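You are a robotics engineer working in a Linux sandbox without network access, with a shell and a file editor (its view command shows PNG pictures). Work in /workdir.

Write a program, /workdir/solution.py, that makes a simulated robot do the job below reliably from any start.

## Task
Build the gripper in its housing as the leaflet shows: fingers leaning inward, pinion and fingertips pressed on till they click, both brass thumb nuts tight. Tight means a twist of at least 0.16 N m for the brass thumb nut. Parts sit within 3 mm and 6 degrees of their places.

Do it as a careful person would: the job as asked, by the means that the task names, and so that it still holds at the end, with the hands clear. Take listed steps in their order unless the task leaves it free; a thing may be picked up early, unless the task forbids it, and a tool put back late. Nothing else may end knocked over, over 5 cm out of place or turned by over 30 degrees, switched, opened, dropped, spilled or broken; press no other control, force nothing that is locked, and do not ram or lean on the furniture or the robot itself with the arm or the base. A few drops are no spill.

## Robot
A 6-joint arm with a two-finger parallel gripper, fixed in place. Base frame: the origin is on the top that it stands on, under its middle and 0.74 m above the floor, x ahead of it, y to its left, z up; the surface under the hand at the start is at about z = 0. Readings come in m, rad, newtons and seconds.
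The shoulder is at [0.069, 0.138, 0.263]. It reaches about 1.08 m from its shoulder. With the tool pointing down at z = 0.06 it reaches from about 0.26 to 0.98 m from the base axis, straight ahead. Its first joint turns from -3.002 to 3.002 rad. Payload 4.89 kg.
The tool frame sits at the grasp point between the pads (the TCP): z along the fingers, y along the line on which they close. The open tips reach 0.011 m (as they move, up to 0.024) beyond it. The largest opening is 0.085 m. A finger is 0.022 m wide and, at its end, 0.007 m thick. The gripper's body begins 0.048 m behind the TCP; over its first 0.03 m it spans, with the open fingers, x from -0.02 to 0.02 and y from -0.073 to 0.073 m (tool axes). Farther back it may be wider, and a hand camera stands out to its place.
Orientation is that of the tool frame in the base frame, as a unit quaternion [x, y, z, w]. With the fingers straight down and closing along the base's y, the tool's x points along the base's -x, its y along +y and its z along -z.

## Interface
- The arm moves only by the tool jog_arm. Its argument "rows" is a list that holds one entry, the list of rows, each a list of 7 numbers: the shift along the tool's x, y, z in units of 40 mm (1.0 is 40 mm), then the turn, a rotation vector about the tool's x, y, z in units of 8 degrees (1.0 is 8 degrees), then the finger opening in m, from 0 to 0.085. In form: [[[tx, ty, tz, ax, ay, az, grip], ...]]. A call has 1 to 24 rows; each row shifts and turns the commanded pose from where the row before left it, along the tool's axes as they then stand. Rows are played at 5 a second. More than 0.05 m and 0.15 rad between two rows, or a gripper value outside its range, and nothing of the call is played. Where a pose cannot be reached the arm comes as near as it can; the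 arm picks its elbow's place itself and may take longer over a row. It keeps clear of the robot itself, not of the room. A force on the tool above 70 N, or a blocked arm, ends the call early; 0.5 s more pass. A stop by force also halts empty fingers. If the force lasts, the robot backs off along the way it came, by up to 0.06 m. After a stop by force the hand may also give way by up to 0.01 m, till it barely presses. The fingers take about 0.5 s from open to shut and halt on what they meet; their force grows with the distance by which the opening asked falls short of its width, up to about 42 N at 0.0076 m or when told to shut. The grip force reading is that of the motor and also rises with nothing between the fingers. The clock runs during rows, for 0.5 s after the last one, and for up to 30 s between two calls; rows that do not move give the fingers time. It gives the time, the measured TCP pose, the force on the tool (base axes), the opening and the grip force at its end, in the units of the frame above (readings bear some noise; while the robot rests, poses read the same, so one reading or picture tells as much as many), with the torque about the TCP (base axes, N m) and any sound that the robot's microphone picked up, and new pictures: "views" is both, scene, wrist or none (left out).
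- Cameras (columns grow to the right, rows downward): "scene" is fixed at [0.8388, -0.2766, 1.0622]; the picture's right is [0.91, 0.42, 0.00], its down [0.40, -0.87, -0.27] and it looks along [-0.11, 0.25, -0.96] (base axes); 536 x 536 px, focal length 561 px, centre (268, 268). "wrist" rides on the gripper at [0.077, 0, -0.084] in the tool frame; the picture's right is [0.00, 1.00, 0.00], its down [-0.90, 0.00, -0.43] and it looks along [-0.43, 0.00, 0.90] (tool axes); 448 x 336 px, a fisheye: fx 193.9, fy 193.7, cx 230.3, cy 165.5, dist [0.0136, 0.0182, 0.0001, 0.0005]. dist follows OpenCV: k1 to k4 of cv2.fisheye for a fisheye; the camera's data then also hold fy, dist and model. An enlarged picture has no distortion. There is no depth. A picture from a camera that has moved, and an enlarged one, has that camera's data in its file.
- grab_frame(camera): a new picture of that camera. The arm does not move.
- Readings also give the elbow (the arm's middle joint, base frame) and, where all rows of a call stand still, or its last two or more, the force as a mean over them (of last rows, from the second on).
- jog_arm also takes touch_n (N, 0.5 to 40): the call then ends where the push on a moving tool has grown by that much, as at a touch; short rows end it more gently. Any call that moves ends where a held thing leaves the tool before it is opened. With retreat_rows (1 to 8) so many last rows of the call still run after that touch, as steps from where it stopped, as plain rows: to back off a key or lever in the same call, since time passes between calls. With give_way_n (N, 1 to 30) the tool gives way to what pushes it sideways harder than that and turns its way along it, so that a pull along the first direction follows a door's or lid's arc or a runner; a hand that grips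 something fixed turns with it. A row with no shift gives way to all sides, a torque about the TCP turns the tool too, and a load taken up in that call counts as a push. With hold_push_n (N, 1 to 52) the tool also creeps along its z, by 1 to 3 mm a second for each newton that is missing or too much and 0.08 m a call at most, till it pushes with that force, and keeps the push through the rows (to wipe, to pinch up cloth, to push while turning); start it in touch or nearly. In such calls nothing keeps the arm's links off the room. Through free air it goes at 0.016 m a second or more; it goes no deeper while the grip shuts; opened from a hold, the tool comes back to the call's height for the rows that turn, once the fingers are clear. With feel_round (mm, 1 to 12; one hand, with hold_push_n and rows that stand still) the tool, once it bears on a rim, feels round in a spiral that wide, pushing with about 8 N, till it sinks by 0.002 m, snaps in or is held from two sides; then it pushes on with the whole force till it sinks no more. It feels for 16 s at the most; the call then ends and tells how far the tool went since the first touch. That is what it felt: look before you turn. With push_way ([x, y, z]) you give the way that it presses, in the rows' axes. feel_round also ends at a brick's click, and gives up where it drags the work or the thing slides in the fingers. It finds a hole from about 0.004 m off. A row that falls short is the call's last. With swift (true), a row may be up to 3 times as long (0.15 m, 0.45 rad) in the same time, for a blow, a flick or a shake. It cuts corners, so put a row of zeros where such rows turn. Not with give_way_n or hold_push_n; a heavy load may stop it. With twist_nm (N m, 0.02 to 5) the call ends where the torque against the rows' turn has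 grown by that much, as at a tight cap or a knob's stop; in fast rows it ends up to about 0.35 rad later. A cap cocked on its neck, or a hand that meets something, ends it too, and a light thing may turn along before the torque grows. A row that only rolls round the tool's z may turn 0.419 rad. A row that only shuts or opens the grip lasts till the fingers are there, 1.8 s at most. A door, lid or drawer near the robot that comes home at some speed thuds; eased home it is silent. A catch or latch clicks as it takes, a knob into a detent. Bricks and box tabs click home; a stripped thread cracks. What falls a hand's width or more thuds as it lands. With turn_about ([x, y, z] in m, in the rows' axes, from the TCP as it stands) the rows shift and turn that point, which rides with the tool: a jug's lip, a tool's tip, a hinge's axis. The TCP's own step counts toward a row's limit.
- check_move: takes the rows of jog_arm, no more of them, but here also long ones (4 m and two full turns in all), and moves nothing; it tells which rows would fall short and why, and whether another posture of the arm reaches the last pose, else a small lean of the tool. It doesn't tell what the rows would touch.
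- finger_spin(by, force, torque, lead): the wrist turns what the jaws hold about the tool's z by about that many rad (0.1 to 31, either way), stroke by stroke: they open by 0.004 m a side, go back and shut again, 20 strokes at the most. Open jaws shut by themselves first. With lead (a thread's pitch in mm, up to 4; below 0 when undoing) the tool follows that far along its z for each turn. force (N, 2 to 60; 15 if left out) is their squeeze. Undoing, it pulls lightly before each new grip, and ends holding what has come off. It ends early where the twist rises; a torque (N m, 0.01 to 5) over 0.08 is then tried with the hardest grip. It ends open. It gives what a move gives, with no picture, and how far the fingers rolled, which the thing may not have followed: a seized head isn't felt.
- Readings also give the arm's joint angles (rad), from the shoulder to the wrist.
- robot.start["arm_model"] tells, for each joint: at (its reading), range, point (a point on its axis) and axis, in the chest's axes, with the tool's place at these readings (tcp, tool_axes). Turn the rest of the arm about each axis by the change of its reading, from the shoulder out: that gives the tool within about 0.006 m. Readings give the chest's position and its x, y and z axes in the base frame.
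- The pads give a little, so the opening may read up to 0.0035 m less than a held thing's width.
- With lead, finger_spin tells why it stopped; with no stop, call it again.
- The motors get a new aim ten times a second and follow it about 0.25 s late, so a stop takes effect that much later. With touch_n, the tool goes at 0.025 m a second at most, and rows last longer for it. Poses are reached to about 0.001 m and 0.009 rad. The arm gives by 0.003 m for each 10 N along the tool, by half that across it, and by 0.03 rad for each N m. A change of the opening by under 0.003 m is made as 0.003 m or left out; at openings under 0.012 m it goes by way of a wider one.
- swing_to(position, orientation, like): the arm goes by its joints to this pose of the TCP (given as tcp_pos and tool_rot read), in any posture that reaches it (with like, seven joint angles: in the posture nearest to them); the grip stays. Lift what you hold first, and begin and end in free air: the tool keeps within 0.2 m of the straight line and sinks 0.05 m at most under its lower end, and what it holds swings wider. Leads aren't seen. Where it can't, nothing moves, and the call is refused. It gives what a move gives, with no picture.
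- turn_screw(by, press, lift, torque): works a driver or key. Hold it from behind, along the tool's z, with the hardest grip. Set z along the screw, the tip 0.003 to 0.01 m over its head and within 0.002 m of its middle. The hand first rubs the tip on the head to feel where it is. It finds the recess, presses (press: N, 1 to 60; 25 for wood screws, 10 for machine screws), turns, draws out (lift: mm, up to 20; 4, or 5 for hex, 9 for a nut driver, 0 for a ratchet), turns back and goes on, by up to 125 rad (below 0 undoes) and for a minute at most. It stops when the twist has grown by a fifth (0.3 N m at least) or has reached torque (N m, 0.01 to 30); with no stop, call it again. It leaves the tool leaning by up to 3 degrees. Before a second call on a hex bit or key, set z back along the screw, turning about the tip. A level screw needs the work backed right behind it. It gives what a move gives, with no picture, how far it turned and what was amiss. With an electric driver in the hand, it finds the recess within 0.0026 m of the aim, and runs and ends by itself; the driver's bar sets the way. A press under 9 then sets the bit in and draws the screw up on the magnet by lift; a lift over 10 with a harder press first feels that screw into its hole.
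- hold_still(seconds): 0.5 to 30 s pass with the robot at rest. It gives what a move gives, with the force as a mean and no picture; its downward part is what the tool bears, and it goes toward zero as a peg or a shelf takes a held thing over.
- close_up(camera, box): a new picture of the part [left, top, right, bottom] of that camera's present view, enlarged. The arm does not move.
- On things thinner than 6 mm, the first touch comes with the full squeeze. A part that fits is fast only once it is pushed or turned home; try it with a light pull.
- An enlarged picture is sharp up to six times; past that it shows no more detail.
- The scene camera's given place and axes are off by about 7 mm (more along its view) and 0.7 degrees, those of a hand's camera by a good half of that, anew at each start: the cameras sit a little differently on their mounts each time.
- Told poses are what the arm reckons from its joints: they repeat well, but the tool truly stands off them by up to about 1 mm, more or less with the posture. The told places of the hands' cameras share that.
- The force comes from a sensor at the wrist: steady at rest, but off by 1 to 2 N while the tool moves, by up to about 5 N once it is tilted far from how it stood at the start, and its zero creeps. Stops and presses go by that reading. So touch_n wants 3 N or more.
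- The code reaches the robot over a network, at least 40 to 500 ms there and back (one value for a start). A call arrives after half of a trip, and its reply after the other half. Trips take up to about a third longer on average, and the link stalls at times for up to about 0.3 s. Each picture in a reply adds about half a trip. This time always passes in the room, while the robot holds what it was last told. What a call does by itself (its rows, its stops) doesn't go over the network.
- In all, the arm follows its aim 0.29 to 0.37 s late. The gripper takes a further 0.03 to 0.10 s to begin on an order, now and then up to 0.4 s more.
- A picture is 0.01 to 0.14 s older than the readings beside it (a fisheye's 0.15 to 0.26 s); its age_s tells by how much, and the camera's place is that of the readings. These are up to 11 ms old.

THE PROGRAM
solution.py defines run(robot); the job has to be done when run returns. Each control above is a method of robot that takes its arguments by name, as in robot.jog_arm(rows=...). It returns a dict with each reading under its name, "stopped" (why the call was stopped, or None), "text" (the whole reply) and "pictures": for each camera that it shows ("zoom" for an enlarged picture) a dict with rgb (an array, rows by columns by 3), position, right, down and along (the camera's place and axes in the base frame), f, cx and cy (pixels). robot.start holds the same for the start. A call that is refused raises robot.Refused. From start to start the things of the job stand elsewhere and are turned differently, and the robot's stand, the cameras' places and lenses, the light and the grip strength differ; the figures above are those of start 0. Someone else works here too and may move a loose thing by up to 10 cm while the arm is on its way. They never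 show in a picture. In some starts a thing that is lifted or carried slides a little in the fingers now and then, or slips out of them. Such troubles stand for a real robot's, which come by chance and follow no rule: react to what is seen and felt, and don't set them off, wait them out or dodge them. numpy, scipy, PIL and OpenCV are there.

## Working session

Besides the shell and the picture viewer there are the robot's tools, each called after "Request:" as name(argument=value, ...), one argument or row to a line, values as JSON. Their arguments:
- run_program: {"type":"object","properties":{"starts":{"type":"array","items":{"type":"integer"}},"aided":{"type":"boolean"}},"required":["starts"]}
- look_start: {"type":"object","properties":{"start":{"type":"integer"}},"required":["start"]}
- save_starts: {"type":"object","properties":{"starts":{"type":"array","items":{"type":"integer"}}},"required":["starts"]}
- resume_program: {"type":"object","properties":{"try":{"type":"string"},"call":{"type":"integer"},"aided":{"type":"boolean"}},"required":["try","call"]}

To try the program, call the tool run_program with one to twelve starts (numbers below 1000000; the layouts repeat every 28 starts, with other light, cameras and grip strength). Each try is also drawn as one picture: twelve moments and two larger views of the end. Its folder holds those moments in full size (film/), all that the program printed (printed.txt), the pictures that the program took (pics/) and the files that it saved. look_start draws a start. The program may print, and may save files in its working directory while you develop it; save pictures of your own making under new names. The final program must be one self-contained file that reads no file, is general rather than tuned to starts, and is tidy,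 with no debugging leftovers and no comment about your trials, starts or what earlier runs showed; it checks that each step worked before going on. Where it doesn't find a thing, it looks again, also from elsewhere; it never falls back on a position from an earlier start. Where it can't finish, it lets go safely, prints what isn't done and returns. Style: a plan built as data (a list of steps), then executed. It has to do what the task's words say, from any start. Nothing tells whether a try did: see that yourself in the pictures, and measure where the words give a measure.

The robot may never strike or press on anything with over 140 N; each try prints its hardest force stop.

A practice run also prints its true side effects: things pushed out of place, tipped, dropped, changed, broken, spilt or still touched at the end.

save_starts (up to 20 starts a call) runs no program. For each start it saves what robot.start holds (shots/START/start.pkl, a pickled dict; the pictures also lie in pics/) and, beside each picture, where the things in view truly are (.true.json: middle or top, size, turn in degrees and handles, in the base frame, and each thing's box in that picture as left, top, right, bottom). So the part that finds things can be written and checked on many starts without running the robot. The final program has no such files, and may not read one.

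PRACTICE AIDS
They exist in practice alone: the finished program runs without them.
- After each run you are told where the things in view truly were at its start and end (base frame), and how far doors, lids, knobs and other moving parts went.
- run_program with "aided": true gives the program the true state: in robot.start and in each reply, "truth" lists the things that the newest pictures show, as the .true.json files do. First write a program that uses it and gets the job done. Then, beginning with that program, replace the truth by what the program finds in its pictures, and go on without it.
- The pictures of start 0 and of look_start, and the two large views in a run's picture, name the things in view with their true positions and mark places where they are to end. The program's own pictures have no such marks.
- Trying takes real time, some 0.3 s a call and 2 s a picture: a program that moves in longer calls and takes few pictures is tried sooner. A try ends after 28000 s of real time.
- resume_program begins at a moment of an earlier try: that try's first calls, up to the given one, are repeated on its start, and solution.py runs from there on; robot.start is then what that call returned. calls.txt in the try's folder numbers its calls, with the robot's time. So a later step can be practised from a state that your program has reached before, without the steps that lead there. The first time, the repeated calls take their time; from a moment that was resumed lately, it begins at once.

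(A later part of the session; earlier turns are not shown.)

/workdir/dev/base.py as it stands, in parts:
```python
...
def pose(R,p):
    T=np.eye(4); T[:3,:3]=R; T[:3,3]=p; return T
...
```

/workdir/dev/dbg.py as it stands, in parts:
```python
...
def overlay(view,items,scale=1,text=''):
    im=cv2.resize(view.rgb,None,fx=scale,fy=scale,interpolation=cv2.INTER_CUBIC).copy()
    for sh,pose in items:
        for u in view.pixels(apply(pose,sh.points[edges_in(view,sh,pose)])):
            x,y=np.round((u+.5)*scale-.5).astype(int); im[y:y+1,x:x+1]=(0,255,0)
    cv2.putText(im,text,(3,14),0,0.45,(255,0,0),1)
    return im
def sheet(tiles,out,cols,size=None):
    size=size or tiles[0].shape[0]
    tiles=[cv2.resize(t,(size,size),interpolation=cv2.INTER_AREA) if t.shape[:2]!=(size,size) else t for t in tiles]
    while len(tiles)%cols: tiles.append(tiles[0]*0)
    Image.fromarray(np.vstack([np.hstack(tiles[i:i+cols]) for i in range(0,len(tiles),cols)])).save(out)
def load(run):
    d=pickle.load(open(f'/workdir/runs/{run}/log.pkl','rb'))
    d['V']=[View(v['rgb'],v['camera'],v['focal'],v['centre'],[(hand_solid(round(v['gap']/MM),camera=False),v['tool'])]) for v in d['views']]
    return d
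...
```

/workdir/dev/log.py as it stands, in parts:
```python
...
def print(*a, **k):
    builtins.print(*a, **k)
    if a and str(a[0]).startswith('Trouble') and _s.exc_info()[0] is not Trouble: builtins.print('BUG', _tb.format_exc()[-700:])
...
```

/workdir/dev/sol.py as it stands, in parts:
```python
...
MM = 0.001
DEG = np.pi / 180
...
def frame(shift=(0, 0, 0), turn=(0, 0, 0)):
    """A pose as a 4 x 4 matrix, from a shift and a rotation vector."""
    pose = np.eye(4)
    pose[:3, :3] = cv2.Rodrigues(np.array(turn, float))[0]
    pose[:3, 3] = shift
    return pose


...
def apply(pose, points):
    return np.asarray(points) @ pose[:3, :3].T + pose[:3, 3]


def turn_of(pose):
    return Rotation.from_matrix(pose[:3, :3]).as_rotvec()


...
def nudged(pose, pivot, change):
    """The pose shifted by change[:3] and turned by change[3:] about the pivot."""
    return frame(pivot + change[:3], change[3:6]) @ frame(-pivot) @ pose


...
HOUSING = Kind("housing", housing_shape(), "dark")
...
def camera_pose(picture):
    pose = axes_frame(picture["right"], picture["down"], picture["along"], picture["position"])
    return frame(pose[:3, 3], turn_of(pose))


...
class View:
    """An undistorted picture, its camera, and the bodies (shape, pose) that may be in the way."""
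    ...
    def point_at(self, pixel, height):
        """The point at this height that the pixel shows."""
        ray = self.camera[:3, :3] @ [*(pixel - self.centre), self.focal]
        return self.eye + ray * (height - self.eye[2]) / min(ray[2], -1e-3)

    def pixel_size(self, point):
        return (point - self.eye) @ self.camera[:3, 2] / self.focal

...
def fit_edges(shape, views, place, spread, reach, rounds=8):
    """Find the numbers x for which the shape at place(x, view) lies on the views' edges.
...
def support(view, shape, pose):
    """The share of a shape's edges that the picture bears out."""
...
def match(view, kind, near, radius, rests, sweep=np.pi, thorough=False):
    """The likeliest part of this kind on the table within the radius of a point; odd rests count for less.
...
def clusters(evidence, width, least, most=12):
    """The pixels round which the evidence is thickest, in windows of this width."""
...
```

```bash
cd /workdir; head -5 runs/056_start113/full.txt | cut -c1-200; cat runs/056_start113/calls.txt | tr '\n' ';'; echo; head -8 runs/056_start115/full.txt | cut -c1-200; ls runs/056_start113/pics runs/056_start115/pics; cat src/30_vision.py
```

```text
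housing [-607.51  625.55    0.      0.     -0.   -130.99] mount [ 0. -0.  0.  0. -0.  0.]
loose: 
== servo call 1 t 0 cpu 13
Trouble: there is no clear way for the arm.
Trouble: there is no clear way for the arm.
1 0.1 s grab_frame;2 22.9 s jog_arm;3 25.2 s jog_arm;4 27.6 s jog_arm;5 29.9 s jog_arm;6 32.2 s jog_arm;7 34.5 s jog_arm;8 36.8 s jog_arm;9 39.1 s jog_arm;10 41.5 s jog_arm;11 43.9 s jog_arm;12 44.8 s jog_arm;
Trouble: the pictures of the housing do not agree.
Trouble: the pictures of the housing do not agree.
Not done: servo, pinion, first rack, second rack, cover plate, first thumb nut, second thumb nut, first finger, second finger, first fingertip, second fingertip
runs/056_start113/pics:
000_scene.json
000_scene.png
000_wrist.json
000_wrist.png
001_scene.json
001_scene.png

runs/056_start115/pics:
000_scene.json
000_scene.png
000_wrist.json
000_wrist.png
001_scene.json
001_scene.png
004_zoom.json
004_zoom.png
005_zoom.json
005_zoom.png
007_zoom.json
007_zoom.png
010_zoom.json
010_zoom.png
012_zoom.json
012_zoom.png
013_zoom.json
013_zoom.png
016_zoom.json
016_zoom.png
018_zoom.json
018_zoom.png
021_zoom.json
021_zoom.png
022_zoom.json
022_zoom.png
023_scene.json
023_scene.png
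027_zoom.json
027_zoom.png
028_zoom.json
028_zoom.png
031_zoom.json
031_zoom.png
033_zoom.json
033_zoom.png
036_zoom.json
036_zoom.png
037_zoom.json
037_zoom.png
039_zoom.json
039_zoom.png
042_zoom.json
042_zoom.png
044_zoom.json
044_zoom.png
045_zoom.json
045_zoom.png
# ---------------------------------------------------------------- pictures

VIVID = ("orange", "teal")  # nothing else near a part of such a colour is likely to have it


def camera_pose(picture):
    pose = axes_frame(picture["right"], picture["down"], picture["along"], picture["position"])
    return frame(pose[:3, 3], turn_of(pose))


def hidden(eye, points, bodies):
    """Which points lie behind one of the bodies (shape, pose)."""
    behind = np.zeros(len(points), bool)
    for shape, pose in bodies:
        back = inv(pose)
        behind |= shape.hides(apply(back, eye), apply(back, points), 0.5 * MM)
    return behind


class View:
    """An undistorted picture, its camera, and the bodies (shape, pose) that may be in the way."""

    def __init__(self, rgb, camera, focal, centre, blockers=()):
        self.rgb, self.camera, self.focal = rgb, camera, focal
        self.centre = np.array(centre, float) - 0.5
        self.eye = camera[:3, 3]
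        self.blockers = list(blockers)
        self.smooth = cv2.GaussianBlur(rgb.astype(np.float32), (0, 0), 0.8)

    def pixels(self, points):
        local = (points - self.eye) @ self.camera[:3, :3]
        return self.centre + self.focal * local[..., :2] / np.maximum(local[..., 2:], 1e-3)

    def point_at(self, pixel, height):
        """The point at this height that the pixel shows."""
        ray = self.camera[:3, :3] @ [*(pixel - self.centre), self.focal]
        return self.eye + ray * (height - self.eye[2]) / min(ray[2], -1e-3)

    def pixel_size(self, point):
        return (point - self.eye) @ self.camera[:3, 2] / self.focal

    def shows(self, points):
        """Which points are in the picture and not behind a blocker."""
        pixels = self.pixels(points)
        shown = ((pixels > 3) & (pixels < np.array(self.rgb.shape[1::-1]) - 4)).all(1)
        return shown & ~hidden(self.eye, points, self.blockers)

    def among(self, bodies):
        """The same picture, with more bodies that may be in the way."""
        view = copy(self)
        view.blockers = self.blockers + bodies
        return view

    def moved(self, shift):
        """The same picture, as if taken from a camera that is moved so."""
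        return View(self.rgb, shift @ self.camera, self.focal, self.centre + 0.5, self.blockers)

    def outline(self, shape, pose, chosen):
        """The pixels of these edge points, and the edges' normals there."""
        pixels = self.pixels(apply(pose, shape.points[chosen]))
        ahead = self.pixels(apply(pose, shape.points[chosen] + 0.1 * MM * shape.along[chosen]))
        return pixels, unit(ahead - pixels)[:, ::-1] * (1, -1)

    def read(self, pixels, image=None):
        pixels = np.asarray(pixels, np.float32).reshape(len(pixels), -1, 2)
        return cv2.remap(self.smooth if image is None else image, pixels, None,
                         cv2.INTER_LINEAR, borderMode=cv2.BORDER_REPLICATE)

    def find_edges(self, pixels, normals, reach):
        """How far along each normal the likeliest edge lies, and a weight for it."""
        steps = np.arange(-np.ceil(reach) - 2, np.ceil(reach) + 3)
        lines = pixels[:, None] + normals[:, None] * steps[:, None]
        along = normals[:, None, ::-1] * (1, -1)
        profile = sum(self.read(lines + along * side) for side in (-1.5, 0, 1.5)) / 3
        slope = norm(profile[:, 2:] - profile[:, :-2], axis=2) / 2
        before, here, after = slope[:, :-2], slope[:, 1:-1], slope[:, 2:]
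        steps = steps[2:-2]
        merit = (here >= before) * (here >= after) * np.sqrt(here) * np.exp(-(steps / reach) ** 2)
        best = np.arange(len(pixels)), merit.argmax(1)
        curve = np.minimum(before[best] - 2 * here[best] + after[best], -1e-6)
        offsets = steps[best[1]] + np.clip((before[best] - after[best]) / (2 * curve), -0.5, 0.5)
        return offsets, (merit[best] > 0) * np.clip((here[best] - 1.5) / 6, 0, 1)

    @cached_property
    def grain(self):
        """The edges' directions as complex numbers of doubled angle, up to 1 in size."""
        dx, dy = (cv2.Sobel(self.smooth, -1, *order, scale=1 / 8) for order in ((1, 0), (0, 1)))
        xx, xy, yy = (cv2.GaussianBlur((a * b).sum(2), (0, 0), 1)
                      for a, b in ((dx, dx), (dx, dy), (dy, dy)))
        return (xx - yy + 2j * xy) / (xx + yy + 4 * np.median(xx + yy) + 25)

    def overhead(self, point, half_width, step):
        """The surroundings of a point, as if the camera looked straight down."""
        size = 2 * int(half_width / step) + 1
        focal = (self.eye[2] - point[2]) / step
        camera = axes_frame(EX, -EY, -EZ, self.eye)
        grid = np.mgrid[:size, :size].transpose(2, 1, 0) - size // 2
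        places = point + step * grid @ np.array([EX, -EY])
        blur = 0.4 * step / self.pixel_size(point)
        rgb = self.read(self.pixels(places), cv2.GaussianBlur(self.rgb, (0, 0), blur))
        return View(rgb, camera, focal, size / 2 - (point - self.eye)[:2] * (1, -1) / step)

    @cached_property
    def colours(self):
        """For each colour of the parts, which pixels may be of it."""
        hue, depth, light = cv2.cvtColor(self.smooth, cv2.COLOR_RGB2HSV).transpose(2, 0, 1)
        hue = (hue + 20) % 360 - 20
        ground = np.percentile(light, 70)
        vivid = (depth > 0.4) & (light > 25)
        yellow = ((depth > 0.3) | ((depth > 0.1) & (light > 235))) & (light > 25) & (hue > 31) & (hue < 70)
        glare = light > max(235, (ground + 255) / 2)
        black = (light < 0.65 * ground) & (depth < 0.55)
        return {"orange": vivid & (hue > 9) & (hue < 31),
                "yellow": yellow,
                "brass": yellow | glare,
                "teal": vivid & (hue > 150) & (hue < 195),
                "black": black,
                "dark": black | (vivid & (hue < 9)),
                "grey": (depth < 0.33) & (light > 0.3 * ground)}

    def cover_mask(self, bodies, margin):
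        """The pixels that the bodies cover, grown by so many pixels."""
        mask = np.zeros(self.rgb.shape[:2], np.uint8)
        for shape, pose in bodies:
            for piece in shape.pieces:
                pixels = np.clip(self.pixels(apply(pose, piece)), -5000, 5000)
                cv2.fillConvexPoly(mask, cv2.convexHull(pixels.round().astype(np.int32)), 1)
        return cv2.dilate(mask, np.ones((2 * margin + 1,) * 2, np.uint8)) > 0


def edges_in(view, shape, pose):
    chosen = shape.edges_seen(apply(inv(pose), view.eye))
    return chosen[view.shows(apply(pose, shape.points[chosen]))]


def fit_edges(shape, views, place, spread, reach, rounds=8):
    """Find the numbers x for which the shape at place(x, view) lies on the views' edges.

    Each number is expected within its spread of zero; reach is how far off
    the edges may be at first.
    """
    spread = np.array(spread, float)
    x = np.zeros(len(spread))
    for reach in np.geomspace(reach, 0.4 * MM, rounds):
        slopes, misses, weights, scales = [], [], [], []
        for view in views:
            pose = place(x * spread, view)
            chosen = edges_in(view, shape, pose)
            if len(chosen) < 10:
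                continue
            pixels, normals = view.outline(shape, pose, chosen)
            span = max(2.0, reach / view.pixel_size(apply(pose, shape.middle)))
            miss, weight = view.find_edges(pixels, normals, span)
            moved = [view.pixels(apply(place((x + 0.01 * step) * spread, view), shape.points[chosen]))
                     for step in np.eye(len(x))]
            slopes.append(((np.array(moved) - pixels) * normals).sum(2).T / 0.01)
            misses.append(miss)
            weights.append(0.2 * weight)
            scales.append(np.full(len(miss), span / 3))
        if not slopes:
            break
        slope, miss, weight, scale = map(np.concatenate, (slopes, misses, weights, scales))
        change = np.zeros(len(x))
        for _ in range(5):
            trusted = slope.T * weight / (1 + ((slope @ change - miss) / scale) ** 2) ** 2
            change = np.linalg.solve(trusted @ slope + np.eye(len(x)), trusted @ miss - x)
        x += change
    return x * spread


def fit_pose(shape, views, pose, spread, reach, axes=np.eye(4), swell=0.1 * MM):
    """The pose, refined; the spread holds three shifts and three turns in the given axes.

    The shape may seem larger or smaller by about the swell, so that its size tells little of its distance.
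    """
    pivot, basis = apply(pose, shape.middle), axes[:3, :3]

    def place(x, _):
        grown = frame(-x[6] * shape.middle) @ np.diag([1 + x[6]] * 3 + [1])
        return nudged(pose, pivot, np.r_[basis @ x[:3], basis @ x[3:6]]) @ grown

    x = fit_edges(shape, views, place, (*spread, swell / shape.radius), reach)
    return place(np.r_[x[:6], 0], None)


def counter_grain(pixels, normals, blur):
    """The conjugate of the grain that these edges would give in a picture with this much blur."""
    tree = KDTree(pixels)
    pairs = tree.sparse_distance_matrix(tree, 2.5 * blur, output_type="ndarray")
    weights = np.exp(-0.5 * (pairs["v"] / blur) ** 2)
    sums = np.zeros(len(pixels), np.complex64)
    np.add.at(sums, pairs["i"], (weights * (normals @ (1, -1j))[pairs["j"]] ** 2).astype(np.complex64))
    return sums / np.bincount(pairs["i"], weights).astype(np.float32)


def support(view, shape, pose):
    """The share of a shape's edges that the picture bears out."""
    facing = shape.edges_seen(apply(inv(pose), view.eye), 900)
    chosen = facing[view.shows(apply(pose, shape.points[facing]))]
    if len(chosen) < 20:
        return 0.0
    pixels, normals = view.outline(shape, pose, chosen)
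    slack = max(0.8, 0.3 * MM / view.pixel_size(apply(pose, shape.middle)))
    miss, weight = view.find_edges(pixels, normals, 2 * slack)
    columns, rows = pixels.round().astype(int).T
    wanted = counter_grain(pixels, normals, 1.6)
    aligned = (abs(np.angle(view.grain[rows, columns] * wanted)) < 50 * DEG) | (abs(wanted) < 0.3)
    on_edge = (abs(miss) < slack) & (weight > 0) & aligned
    return on_edge.mean() * min(1.0, len(chosen) / len(facing) / 0.4)


def silhouette_match(view, thing):
    """How far a part's silhouette and the patch of its colour are the same, from 0 to 1."""
    near = view.cover_mask([thing.body], int(4 * MM / view.pixel_size(thing.middle)) + 1)
    covered, coloured = view.cover_mask([thing.body], 0), view.colours[thing.kind.colour] & near
    return (covered & coloured).sum() / max(1, (covered | coloured).sum())


def likeness(view, kind, pose):
    """How well edges and colours bear out a part on the table, from 0 to 1."""
    skin = kind.shape.skin_seen(apply(inv(pose), view.eye))
    skin = skin[view.shows(apply(pose, skin))]
    columns, rows = view.pixels(apply(pose, skin)).round().astype(int).T
    share = min(1.0, view.colours[kind.colour][rows, columns].sum() / max(1, len(rows)) / 0.7)
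    if kind.brass_top:
        top = skin[:, 2] > kind.brass_top * MM
        brass = view.colours["brass"][rows, columns][top] if top.any() else view.colours["yellow"][rows, columns]
        share *= 1 if brass.any() == top.any() else 0.6
    if kind.colour in VIVID:
        margin = int(1.5 * MM / view.pixel_size(pose[:3, 3])) + 1
        fringe = view.cover_mask([(kind.shape, pose)], 2 * margin) & ~view.cover_mask([(kind.shape, pose)], margin)
        share *= max(0.6, 1 - 1.5 * (view.colours[kind.colour] & fringe).sum() / max(1, fringe.sum()))
    return share * support(view, kind.shape, pose)


ON_TABLE = (10 * MM, 10 * MM, 0.05 * MM, 1e-5, 1e-5, 10 * DEG)


class Grain:
    """The grain round a point as seen from above, for trying a shape at all shifts up to some radius."""

    def __init__(self, view, shape, middle, radius, step):
        self.shape, self.shifts = shape, int(radius / step) + 1
        slant = norm(middle - view.eye) / (view.eye[2] - middle[2])
        self.top = view.overhead(middle, radius + 1.15 * slant * shape.radius + 3 * step, step)
        self.windows = sliding_window_view(self.top.grain.astype(np.complex64), (2 * self.shifts + 1,) * 2)
        self.blur = 1.6 * max(1, view.pixel_size(middle) / step)

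    def scores(self, pose, most):
        """How well so many of the shape's edge points go with the grain, for each shift in rows and columns."""
        chosen = self.shape.edges_seen(apply(inv(pose), self.top.eye), most)
        pixels, normals = self.top.outline(self.shape, pose, chosen)
        columns, rows = np.clip(pixels.round().astype(int) - self.shifts, 0, len(self.windows) - 1).T
        wanted = counter_grain(pixels, normals, self.blur)
        return np.tensordot(wanted, self.windows[rows, columns], 1).real / abs(wanted).sum()


def guesses_for(view, kind, rest, near, radius, sweep):
    """The poses of this rest, within the radius of a point, that go best with the picture's grain."""
    shape = kind.shape
    step = (shape.radius + 0.022) / 65
    grain = Grain(view, shape, near + apply(rest, shape.middle)[2] * EZ, radius, step)
    fold = kind.fold if abs(rest[2, 2]) > 0.99 else 1
    half = min(sweep, np.pi / fold)
    found = []
    for yaw in np.linspace(-half, half, int(half * shape.radius / step / 1.25) + 2)[:-1]:
        pose = frame(near, yaw * EZ) @ rest
        scores = grain.scores(pose, 170 + 30 * fold)
        row, column = np.subtract(np.unravel_index(scores.argmax(), scores.shape), grain.shifts)
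        found.append((scores.max(), frame((step * column, -step * row, 0)) @ pose))
    least = max(0.12, 0.75 * max(score for score, _ in found))
    peaks = [(score, pose) for i, (score, pose) in enumerate(found)
             if score >= max(least, found[i - 1][0], found[(i + 1) % len(found)][0])]
    peaks.sort(key=lambda peak: -peak[0])
    return [fit_pose(shape, [view], pose, ON_TABLE, 2.5 * step) for _, pose in peaks[:4]]


def match(view, kind, near, radius, rests, sweep=np.pi, thorough=False):
    """The likeliest part of this kind on the table within the radius of a point; odd rests count for less.

    A thorough match, for a close picture, also tries the best poses a little shifted and a quarter turned.
    """
    def judged(pose):
        usual = any(kind.lies_like(pose, rest) for rest in kind.rests[:kind.usual])
        thing = Thing(kind, pose, likeness(view, kind, pose) * (1 if usual else 0.9))
        silhouette = silhouette_match(view, thing) if thorough and kind.colour in VIVID else 1
        # A pose that accounts for more edges is the likelier one.
        merits[thing] = thing.support * len(edges_in(view, kind.shape, pose)) ** 0.2 * silhouette ** 2
        return thing

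    merits = {}
    by_rest = [[judged(pose) for pose in guesses_for(view, kind, rest, near, radius, sweep)] for rest in rests]
    if thorough:
        leaders = sorted((max(things, key=merits.get) for things in by_rest if things), key=merits.get)
        rivals = [*product(sorted(merits, key=merits.get)[-4:], [0]), *product(leaders[-4:], [np.pi / 2])]
        for (rival, turn), x, y in product(rivals, *[(-1.2 * MM, 0, 1.2 * MM)] * 2):
            pose = nudged(rival.pose, rival.middle, (x, y, 0, 0, 0, turn))
            judged(fit_pose(kind.shape, [view], pose, ON_TABLE, 1.2 * MM))
    return max(merits, key=merits.get, default=Thing(kind, frame(near), 0.0))


def places_of_colour(views, kind, points):
    """Those of the points that lie amid the part's colour in the pictures."""
    shares = []
    for view in views:
        width = int(kind.shape.radius / view.pixel_size(points.mean(0))) + 1
        coloured = cv2.blur(view.colours[kind.colour].astype(np.float32), (width, width))
        columns, rows = np.clip(view.pixels(points), 0, len(coloured) - 1).astype(int).T
        shares.append(coloured[rows, columns])
    share = np.mean(shares, 0)
    return points[share >= 0.6 * min(share.max(), 0.6)]


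def guesses_askew(views, kind, near, reach):
    """The poses, any way up and with the middle within reach (x, y, z) of a point, that go best with the grain."""
    shape = kind.shape
    step = shape.radius / 22
    grid = np.stack(np.meshgrid(*(np.arange(-far, far, 1.2 * step) for far in reach)), -1).reshape(-1, 3)
    points = places_of_colour(views, kind, near + grid)
    near, grains, lookups = points.mean(0), [], []
    for view in views:
        rays, to_near = points - view.eye, near - view.eye
        shifts = rays[:, :2] * to_near[2] / rays[:, 2:] - to_near[:2]
        grains.append(Grain(view, shape, near, abs(shifts).max(), step))
        lookups.append(tuple((shifts[:, ::-1] * (-1, 1) / step).round().astype(int).T + grains[-1].shifts))
    found = []
    for leaning, yaw in product(kind.leanings, np.arange(0, 360, 9) * DEG):
        pose = frame(near, yaw * EZ) @ leaning
        scores = sum(grain.scores(pose, 110)[lookup] for grain, lookup in zip(grains, lookups))
        found.append((scores.max(), frame(points[scores.argmax()], yaw * EZ) @ leaning))
    poses = []
    for _, pose in sorted(found, key=lambda guess: -guess[0]):
        if not any(are_alike(kind, pose, other) for other in poses):
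            poses.append(pose)
        if len(poses) == 30:
            return poses
    return poses


def are_alike(kind, pose, other):
    turns = np.einsum("nij,ij->n", (pose @ kind.twins)[:, :3, :3], other[:3, :3])
    near = norm(apply(pose, kind.shape.middle) - apply(other, kind.shape.middle)) < kind.shape.radius / 4
    return near and turns.max() > 1 + 2 * np.cos(14 * DEG)


def match_askew(views, kind, poses, misfit):
    """The likeliest part in several pictures, refined from these poses; misfit tells how far one is from resting."""
    shape = kind.shape
    spread = (*[0.2 * shape.radius] * 3, *[10 * DEG] * 3)

    def refined(pose, reach):
        pose = fit_pose(shape, views, pose, spread, reach * shape.radius)
        doubt = np.interp(misfit(Thing(kind, pose)), (1.5 * MM, 5 * MM), (1, 0.5))
        return Thing(kind, pose, doubt * np.mean([likeness(view, kind, pose) for view in views]))

    things = [refined(pose, 0.12) for pose in poses]
    for _ in range(2):
        things.sort(key=lambda thing: -thing.support)
        things += [refined(nudged(rival.pose, rival.middle, np.r_[0, 0, 0, 6 * DEG * turn]), 0.06)
                   for rival in things[:3] for turn in (*np.eye(3), *-np.eye(3))]
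    return max(things, key=lambda thing: thing.support)


def clusters(evidence, width, least, most=12):
    """The pixels round which the evidence is thickest, in windows of this width."""
    evidence = evidence.astype(np.float32)
    width = max(3, int(width))
    for _ in range(most):
        density = cv2.blur(evidence, (width, width), borderType=cv2.BORDER_CONSTANT)
        if density.max() < least:
            return
        row, column = np.unravel_index(density.argmax(), density.shape)
        top, left = max(0, row - width // 2), max(0, column - width // 2)
        window = evidence[top:row + width // 2 + 1, left:column + width // 2 + 1]
        yield np.argwhere(window).mean(0)[::-1] + (left, top)
        window[:] = 0


def spots_for(view, kind, table):
    """Points on the table that may hold such a part: its colour, near edges of several directions."""
    scale = view.pixel_size(view.point_at(view.centre, table))
    window = (int(0.016 / scale) | 1,) * 2
    free = ~view.cover_mask(view.blockers, 4)
    grain = view.grain * (abs(view.grain) > 0.35) * free
    channels = cv2.blur(np.dstack([abs(grain), grain.real, grain.imag]), window)
    busy = (channels[..., 0] - norm(channels[..., 1:], axis=2) > 0.06).astype(np.uint8)
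    evidence = view.colours[kind.colour] & free & (cv2.dilate(busy, np.ones(window)) > 0)
    height = kind.shape.middle[2]
    for pixel in clusters(evidence, 2 * kind.shape.radius / scale, 0.08):
        yield view.point_at(pixel, table + height) - height * EZ


def find_housing(view):
    """The likeliest housing among the dark things on a light ground."""
    width = 0.11 / view.pixel_size(view.point_at(view.centre, 0))
    light = view.smooth.max(2)
    ground = cv2.morphologyEx(light, cv2.MORPH_CLOSE, np.ones((int(width),) * 2, np.uint8))
    spots = (view.point_at(pixel, 0.06) * (1, 1, 0) for pixel in clusters(light < 0.65 * ground, width, 0.3, 6))
    return max((match(view, HOUSING, spot, 0.04, HOUSING.rests[:1]) for spot in spots),
               key=lambda thing: thing.support, default=Thing(HOUSING, frame(), 0.0))


def find_leaflet(view, housing):
    """The likeliest leaflet behind a housing in this pose."""
    facing = spin(turn_of(housing)[2]) @ LEAFLET.rests[0]
    return match(view, LEAFLET, apply(housing, (0, 0.24, 0)), 0.1, [facing], 25 * DEG)


def fit_housing_and_mount(views, housing, mount_error, turn_spread):
    """The housing's pose and the error of the camera's mount, refined from pictures taken all round it."""
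    pivot = apply(housing, HOUSING.shape.middle)

    def place(x, view):
        return view.camera @ inv(view.camera @ mount_error @ frame(x[6:9], x[9:])) @ nudged(housing, pivot, x[:6])

    spread = (5 * MM, 5 * MM, 0.3 * MM, 0.03 * DEG, 0.03 * DEG, 2 * DEG, *[4 * MM] * 3, *[turn_spread] * 3)
    x = fit_edges(HOUSING.shape, views, place, spread, 8 * MM, 14)
    if np.median([support(view, HOUSING.shape, place(x, view)) for view in views]) < 0.4:
        raise Trouble("the pictures of the housing do not agree")
    return nudged(housing, pivot, x[:6]), mount_error @ frame(x[6:9], x[9:])


def fit_mount(views, mount):
    """The camera's pose in the tool frame, refined from pictures of the open pads."""
    pads = pads_shape()
    views = [View(view.rgb, mount, view.focal, view.centre + 0.5) for view in views]
    pose = fit_pose(pads, views, np.eye(4), (*[2 * MM] * 3, *[DEG] * 3), 2.5 * MM, swell=0)
    return inv(pose) @ mount if any(support(view, pads, pose) > 0.5 for view in views) else mount
```

Request:
save_starts(
  starts=[113,115],
)

```text
shots/113: start.pkl, pics/000_scene.true.json, pics/000_wrist.true.json
shots/115: start.pkl, pics/000_scene.true.json, pics/000_wrist.true.json
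```

```bash
cd /workdir/dev; cat > t50.py <<'E'
from dbg import *
T=[]
for r in ('056_start113','056_start115'):
    p=json.load(open(f'../runs/{r}/pics/001_scene.json')); rgb=np.array(Image.open(f'../runs/{r}/pics/001_scene.png').convert('RGB'))
    v=View(rgb,camera_pose(p),p['f'],(p['cx'],p['cy']))
    width = 0.11 / v.pixel_size(v.point_at(v.centre, 0)); light=v.smooth.max(2)
    ground = cv2.morphologyEx(light, cv2.MORPH_CLOSE, np.ones((int(width),) * 2, np.uint8))
    it=[]
    for px in clusters(light<0.65*ground,width,0.3,6):
        sp=v.point_at(px,0.06)*(1,1,0); t=match(v,HOUSING,sp,0.04,HOUSING.rests[:1]); print(r,px,t.pose[:3,3],turn_of(t.pose)[2]/DEG,'%.2f'%t.support); it.append(t.body)
    T.append(overlay(v,it,1.3))
sheet(T,'/tmp/m.png',2)
E
timeout 300 python t50.py; cat ../runs/056_start113/pics/001_scene.json | tr -d ' \n'; echo; cat ../runs/056_start115/pics/001_scene.json | tr -d ' \n'
```

```text
056_start113 [337.5  326.19] [ 0.67 -0.37 -0.  ] 135.4617802680527 0.36
056_start113 [179.81 121.22] [-0.25  0.66  0.  ] 96.82602983167101 0.14
056_start113 [144.56 149.31] [-0.21  0.34 -0.  ] -72.80185368741749 0.23
056_start113 [ 96.9  116.03] [-0.61  0.63  0.  ] -130.98860760627556 0.44
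056_start113 [348.34  71.99] [0.24 1.92 0.  ] 0.0 0.00
056_start113 [347.32  15.46] [-0.36  4.81  0.  ] 0.0 0.00
056_start115 [333.28 251.57] [ 0.77 -0.12  0.  ] 0.48251807118339457 0.64
056_start115 [289.37  44.67] [ 0.42  0.07 -0.  ] 88.01100248007373 0.17
056_start115 [89.83 18.07] [ 0.11 -0.14 -0.  ] 90.8391320421168 0.25
056_start115 [387.34  25.26] [ 0.52  0.31 -0.  ] 165.06543413874647 0.20
056_start115 [460.69  94.51] [ 0.68  0.27 -0.  ] 166.95583663478448 0.10
056_start115 [505.79 144.64] [0.79 0.26 0.  ] -179.0182032829866 0.09
{"position":[0.8114,-1.1462,0.6802],"right":[0.9428,0.3333,0.0],"down":[0.1834,-0.5187,-0.8351],"along":[-0.2784,0.7873,-0.5501],"f":484.5,"cx":268.0,"cy":268.0,"age_s":0.039}
{"position":[0.8705,-0.3525,1.0236],"right":[0.6481,0.7616,0.0],"down":[0.7458,-0.6346,-0.2027],"along":[-0.1544,0.1314,-0.9792],"f":554.3,"cx":268.0,"cy":268.0,"age_s":0.048}
```

View /tmp/m.png

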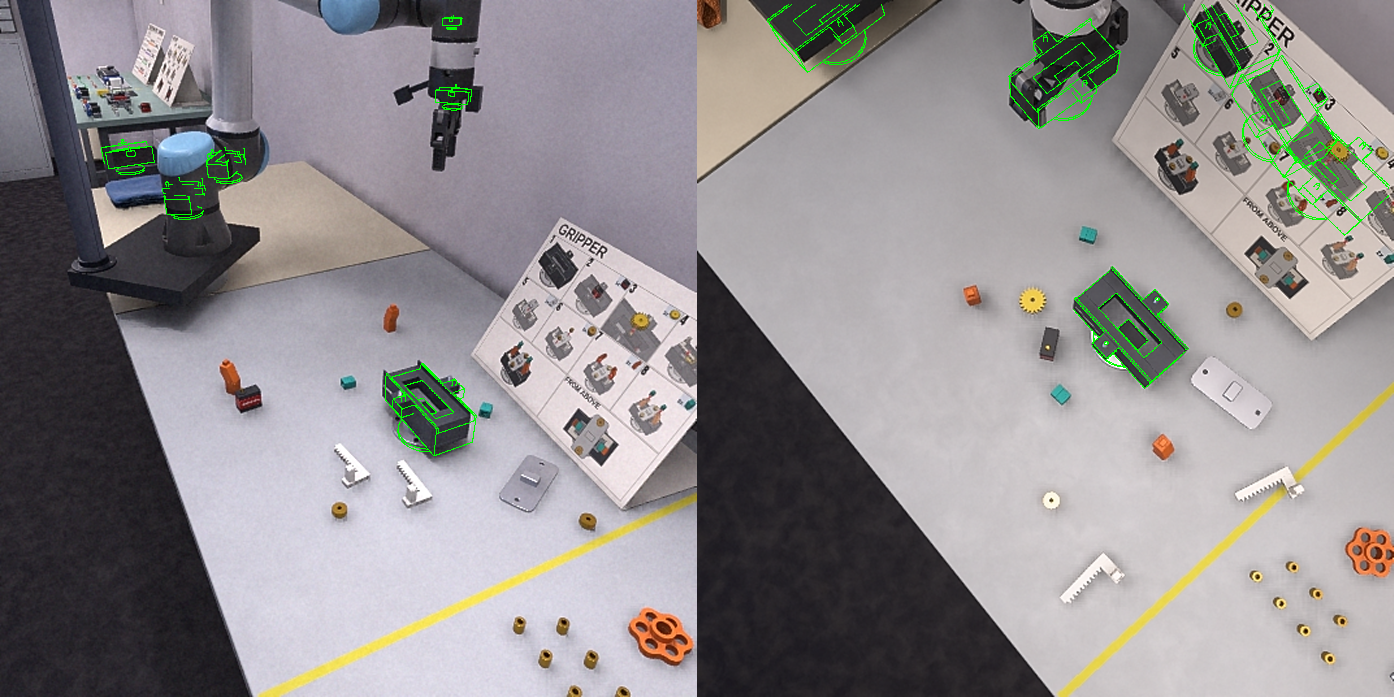

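```bash
cd /workdir/dev; cat > t51.py <<'E'
from dbg import *
d=load('056_start115'); H=d['H']; print(H[:3,3],turn_of(H)/DEG)
V=[v for v,m in zip(d['V'],d['views'])][:10]
views=[V[i] for i in (0,2,3,4,6,7,8)]
import sol
housing=H
pivot = apply(housing, HOUSING.shape.middle)
def place(x, view):
    return view.camera @ inv(view.camera @ frame(x[6:9], x[9:])) @ nudged(housing, pivot, x[:6])
spread = (5 * MM, 5 * MM, 0.3 * MM, 0.03 * DEG, 0.03 * DEG, 2 * DEG, *[4 * MM] * 3, *[0.5*DEG] * 3)
x = fit_edges(HOUSING.shape, views, place, spread, 8 * MM, 14)
print(x[:3]/MM,x[3:6]/DEG,x[6:9]/MM,x[9:]/DEG,[round(support(v,HOUSING.shape,place(x,v)),2) for v in views])
sheet([overlay(v,[(HOUSING.shape,place(x,v))]) for v in views[:6]],'/tmp/m.png',3)
E
timeout 300 python t51.py
```

```text
[ 0.76 -0.13  0.  ] [ 0.   -0.   -0.18]
[ 2.35 -0.66 -0.01] [ 0.    0.   -0.31] [-1.02 -2.22  2.43] [ 0.12 -0.11  0.28] [np.float64(0.93), np.float64(0.49), np.float64(0.11), np.float64(0.07), np.float64(0.04), np.float64(0.13), np.float64(0.08)]
```

View /tmp/m.png

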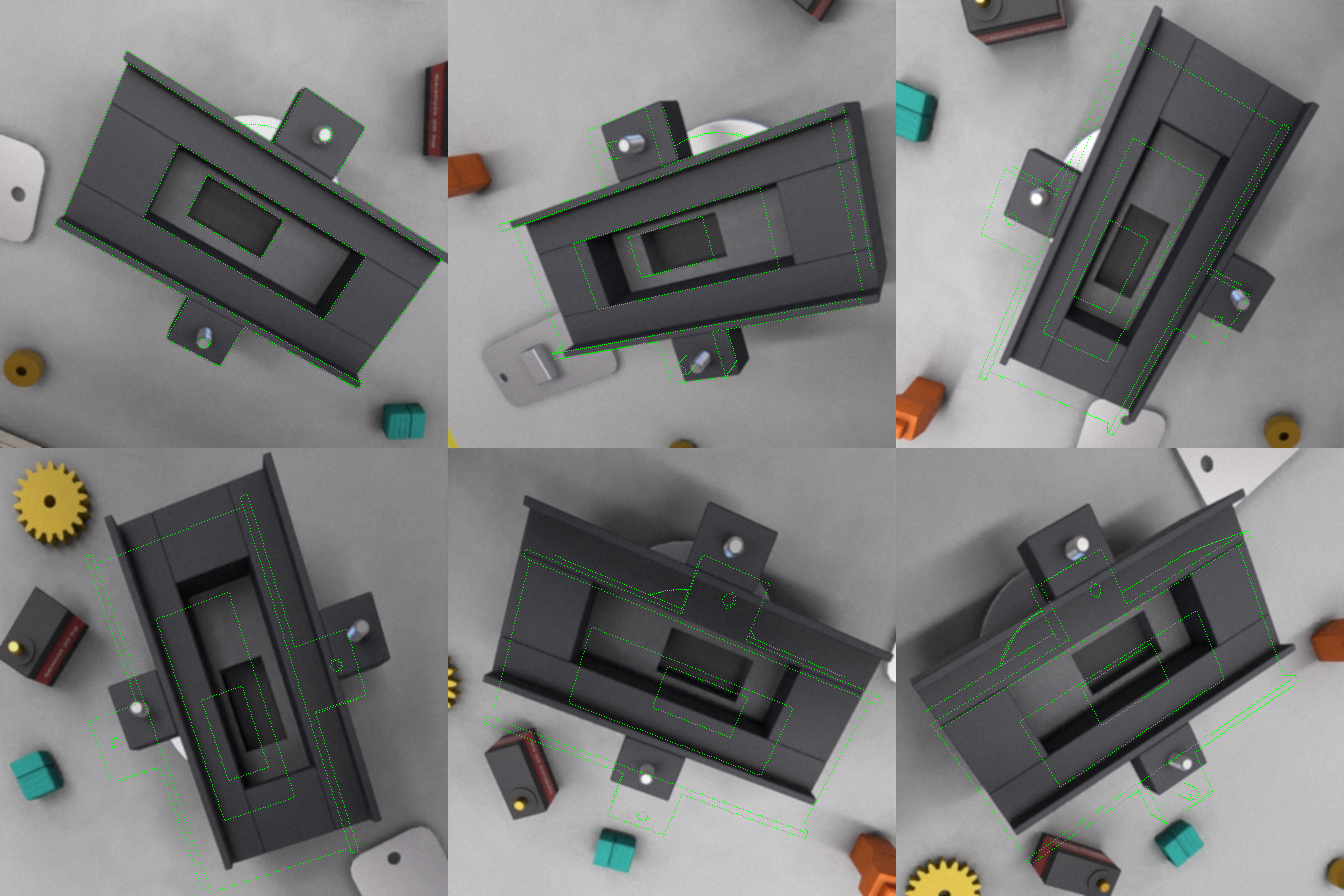

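Request:
save_starts(
  starts=[2000,2001,2002,2003,2004,2005,2006,2007,2008,2009,2010,2011,2012,2013,2014,2015,2016,2017,2018,2019],
)

```text
shots/2000: start.pkl, pics/000_scene.true.json, pics/000_wrist.true.json
shots/2001: start.pkl, pics/000_scene.true.json, pics/000_wrist.true.json
shots/2002: start.pkl, pics/000_scene.true.json, pics/000_wrist.true.json
shots/2003: start.pkl, pics/000_scene.true.json, pics/000_wrist.true.json
shots/2004: start.pkl, pics/000_scene.true.json, pics/000_wrist.true.json
shots/2005: start.pkl, pics/000_scene.true.json, pics/000_wrist.true.json
shots/2006: start.pkl, pics/000_scene.true.json, pics/000_wrist.true.json
shots/2007: start.pkl, pics/000_scene.true.json, pics/000_wrist.true.json
shots/2008: start.pkl, pics/000_scene.true.json, pics/000_wrist.true.json
shots/2009: start.pkl, pics/000_scene.true.json, pics/000_wrist.true.json
shots/2010: start.pkl, pics/000_scene.true.json, pics/000_wrist.true.json
shots/2011: start.pkl, pics/000_scene.true.json, pics/000_wrist.true.json
shots/2012: start.pkl, pics/000_scene.true.json, pics/000_wrist.true.json
shots/2013: start.pkl, pics/000_scene.true.json, pics/000_wrist.true.json
shots/2014: start.pkl, pics/000_scene.true.json, pics/000_wrist.true.json
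shots/2015: start.pkl, pics/000_scene.true.json, pics/000_wrist.true.json
shots/2016: start.pkl, pics/000_scene.true.json, pics/000_wrist.true.json
shots/2017: start.pkl, pics/000_scene.true.json, pics/000_wrist.true.json
shots/2018: start.pkl, pics/000_scene.true.json, pics/000_wrist.true.json
shots/2019: start.pkl, pics/000_scene.true.json, pics/000_wrist.true.json
```

```bash
cd /workdir; ls shots | wc -l; cd dev; grep -l HLall *.py; cat $(grep -l "dump.*HLall" *.py) | head -40; grep -h "^housing" ../runs/0[45]*/full.txt | sed 's/.*mount//' | sort -u | tr '\n' ' '
```

```text
130
t41.py
t42.py
from dbg import *
import os
out={}
ids=sorted(int(x) for x in os.listdir('/workdir/shots'))
for s in sorted(ids,key=lambda s:(s%28,s)):
    st=pickle.load(open(f'/workdir/shots/{s}/start.pkl','rb'))
    tool=frame(st['tcp_pos'],Rotation.from_quat(st['tool_rot']).as_rotvec())
    ax,_=wrist_axes(tool[:3,3],tool[:3,2])
    p=st['pictures']['scene']; v=View(p['rgb'],camera_pose(p),p['f'],(p['cx'],p['cy']))
    h=find_housing(v)
    ways=[(pose,find_leaflet(v,pose)) for pose in (h.pose,h.pose@spin(np.pi))]
    merits=[support(v,HOUSING.shape,pose)+l.support for pose,l in ways]
    h.pose,l=ways[np.argmax(merits)]
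    out[s]=(h.pose,l.pose,h.support,l.support,tool)
    print(s%28,s,np.array(st['tcp_pos']),np.array(st['joint angles']),'OK ' if arm_points(tool,True) is not None else 'BAD','H',h.pose[:2,3],'%.0f q %.2f %.2f'%(turn_of(h.pose)[2]/DEG,h.support,l.support),'base in H',apply(inv(h.pose),(0,0,0))[:2],flush=True)
pickle.dump(out,open('HLall.pkl','wb'))
 [ 0. -0.  0.  0. -0.  0.]  [ 0.26  1.77  2.61  0.06  0.36 -0.64]  [ 0.42 -0.   -8.82 -0.06 -0.26 -0.23]  [ 0.45  0.03  6.34  0.07  0.33 -0.09]  [ 0.49 -3.3  -2.33  0.31  0.08 -0.16]  [ 0.54  2.55 -6.14 -0.27  0.02  0.04]  [ 0.59  0.8  -5.21  0.16 -0.37  0.09]  [ 0.62  0.68  3.06 -0.08 -0.26  0.17]  [ 0.8   1.66  2.68  0.05  0.14 -0.25]  [ 0.98 -0.79 -0.69 -0.14  0.04 -0.54]  [ 1.5  -1.22 -2.97 -0.05  0.54 -0.12]  [ 1.54  0.29 -5.13 -0.15 -0.18 -0.05]  [ 1.69  1.67 -2.33 -0.11  0.29  0.21]  [ 1.75 -1.    9.51  0.16  0.25 -0.38]  [ 2.08  3.67 -9.59 -0.2   0.18 -0.05]  [ 2.63 -2.03  8.02 -0.21 -0.27  0.35]  [ 3.25  0.12 -1.81  0.59  0.26 -0.26]  [ 3.81  4.8   1.28  0.18  0.35 -1.18]  [ 4.22 -0.35  0.68  0.4  -0.34  0.04]  [-0.28 -4.15  6.43 -0.53  0.15  0.33]  [-0.35  2.67  7.48  0.61  0.28  0.14]  [-1.27 -1.29  3.39 -0.09  0.41 -0.41]  [-1.37  0.8   1.75  0.22 -0.22 -0.08]  [-1.47 -0.56  1.4   0.43  0.23  0.08]  [-2.05 -3.61  3.11 -0.34  0.03 -0.14]  [-2.06 -0.71  4.22  0.24 -0.07 -0.28]  [-2.25  1.06 -2.52 -0.15  0.31 -0.03]  [-3.04 -4.34  0.5   0.24  0.06  0.16]  [-4.29  0.94  5.62 -0.33 -0.16  0.26] 
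```

Request:
save_starts(
  starts=[2020,2021,2022,2023,2024,2025,2026,2027,2028,2029,2030,2031,2032,2033,2034,2035,2036,2037,2038,2039],
)

```text
shots/2020: start.pkl, pics/000_scene.true.json, pics/000_wrist.true.json
shots/2021: start.pkl, pics/000_scene.true.json, pics/000_wrist.true.json
shots/2022: start.pkl, pics/000_scene.true.json, pics/000_wrist.true.json
shots/2023: start.pkl, pics/000_scene.true.json, pics/000_wrist.true.json
shots/2024: start.pkl, pics/000_scene.true.json, pics/000_wrist.true.json
shots/2025: start.pkl, pics/000_scene.true.json, pics/000_wrist.true.json
shots/2026: start.pkl, pics/000_scene.true.json, pics/000_wrist.true.json
shots/2027: start.pkl, pics/000_scene.true.json, pics/000_wrist.true.json
shots/2028: start.pkl, pics/000_scene.true.json, pics/000_wrist.true.json
shots/2029: start.pkl, pics/000_scene.true.json, pics/000_wrist.true.json
shots/2030: start.pkl, pics/000_scene.true.json, pics/000_wrist.true.json
shots/2031: start.pkl, pics/000_scene.true.json, pics/000_wrist.true.json
shots/2032: start.pkl, pics/000_scene.true.json, pics/000_wrist.true.json
shots/2033: start.pkl, pics/000_scene.true.json, pics/000_wrist.true.json
shots/2034: start.pkl, pics/000_scene.true.json, pics/000_wrist.true.json
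shots/2035: start.pkl, pics/000_scene.true.json, pics/000_wrist.true.json
shots/2036: start.pkl, pics/000_scene.true.json, pics/000_wrist.true.json
shots/2037: start.pkl, pics/000_scene.true.json, pics/000_wrist.true.json
shots/2038: start.pkl, pics/000_scene.true.json, pics/000_wrist.true.json
shots/2039: start.pkl, pics/000_scene.true.json, pics/000_wrist.true.json
```

Request:
save_starts(
  starts=[2040,2041,2042,2043,2044,2045,2046,2047,2048,2049,2050,2051,2052,2053,2054,2055,2056,2057,2058,2059],
)

```text
shots/2040: start.pkl, pics/000_scene.true.json, pics/000_wrist.true.json
shots/2041: start.pkl, pics/000_scene.true.json, pics/000_wrist.true.json
shots/2042: start.pkl, pics/000_scene.true.json, pics/000_wrist.true.json
shots/2043: start.pkl, pics/000_scene.true.json, pics/000_wrist.true.json
shots/2044: start.pkl, pics/000_scene.true.json, pics/000_wrist.true.json
shots/2045: start.pkl, pics/000_scene.true.json, pics/000_wrist.true.json
shots/2046: start.pkl, pics/000_scene.true.json, pics/000_wrist.true.json
shots/2047: start.pkl, pics/000_scene.true.json, pics/000_wrist.true.json
shots/2048: start.pkl, pics/000_scene.true.json, pics/000_wrist.true.json
shots/2049: start.pkl, pics/000_scene.true.json, pics/000_wrist.true.json
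shots/2050: start.pkl, pics/000_scene.true.json, pics/000_wrist.true.json
shots/2051: start.pkl, pics/000_scene.true.json, pics/000_wrist.true.json
shots/2052: start.pkl, pics/000_scene.true.json, pics/000_wrist.true.json
shots/2053: start.pkl, pics/000_scene.true.json, pics/000_wrist.true.json
shots/2054: start.pkl, pics/000_scene.true.json, pics/000_wrist.true.json
shots/2055: start.pkl, pics/000_scene.true.json, pics/000_wrist.true.json
shots/2056: start.pkl, pics/000_scene.true.json, pics/000_wrist.true.json
shots/2057: start.pkl, pics/000_scene.true.json, pics/000_wrist.true.json
shots/2058: start.pkl, pics/000_scene.true.json, pics/000_wrist.true.json
shots/2059: start.pkl, pics/000_scene.true.json, pics/000_wrist.true.json
```

Request:
save_starts(
  starts=[2060,2061,2062,2063,2064,2065,2066,2067,2068,2069,2070,2071,2072,2073,2074,2075,2076,2077,2078,2079],
)

```text
shots/2060: start.pkl, pics/000_scene.true.json, pics/000_wrist.true.json
shots/2061: start.pkl, pics/000_scene.true.json, pics/000_wrist.true.json
shots/2062: start.pkl, pics/000_scene.true.json, pics/000_wrist.true.json
shots/2063: start.pkl, pics/000_scene.true.json, pics/000_wrist.true.json
shots/2064: start.pkl, pics/000_scene.true.json, pics/000_wrist.true.json
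shots/2065: start.pkl, pics/000_scene.true.json, pics/000_wrist.true.json
shots/2066: start.pkl, pics/000_scene.true.json, pics/000_wrist.true.json
shots/2067: start.pkl, pics/000_scene.true.json, pics/000_wrist.true.json
shots/2068: start.pkl, pics/000_scene.true.json, pics/000_wrist.true.json
shots/2069: start.pkl, pics/000_scene.true.json, pics/000_wrist.true.json
shots/2070: start.pkl, pics/000_scene.true.json, pics/000_wrist.true.json
shots/2071: start.pkl, pics/000_scene.true.json, pics/000_wrist.true.json
shots/2072: start.pkl, pics/000_scene.true.json, pics/000_wrist.true.json
shots/2073: start.pkl, pics/000_scene.true.json, pics/000_wrist.true.json
shots/2074: start.pkl, pics/000_scene.true.json, pics/000_wrist.true.json
shots/2075: start.pkl, pics/000_scene.true.json, pics/000_wrist.true.json
shots/2076: start.pkl, pics/000_scene.true.json, pics/000_wrist.true.json
shots/2077: start.pkl, pics/000_scene.true.json, pics/000_wrist.true.json
shots/2078: start.pkl, pics/000_scene.true.json, pics/000_wrist.true.json
shots/2079: start.pkl, pics/000_scene.true.json, pics/000_wrist.true.json
```

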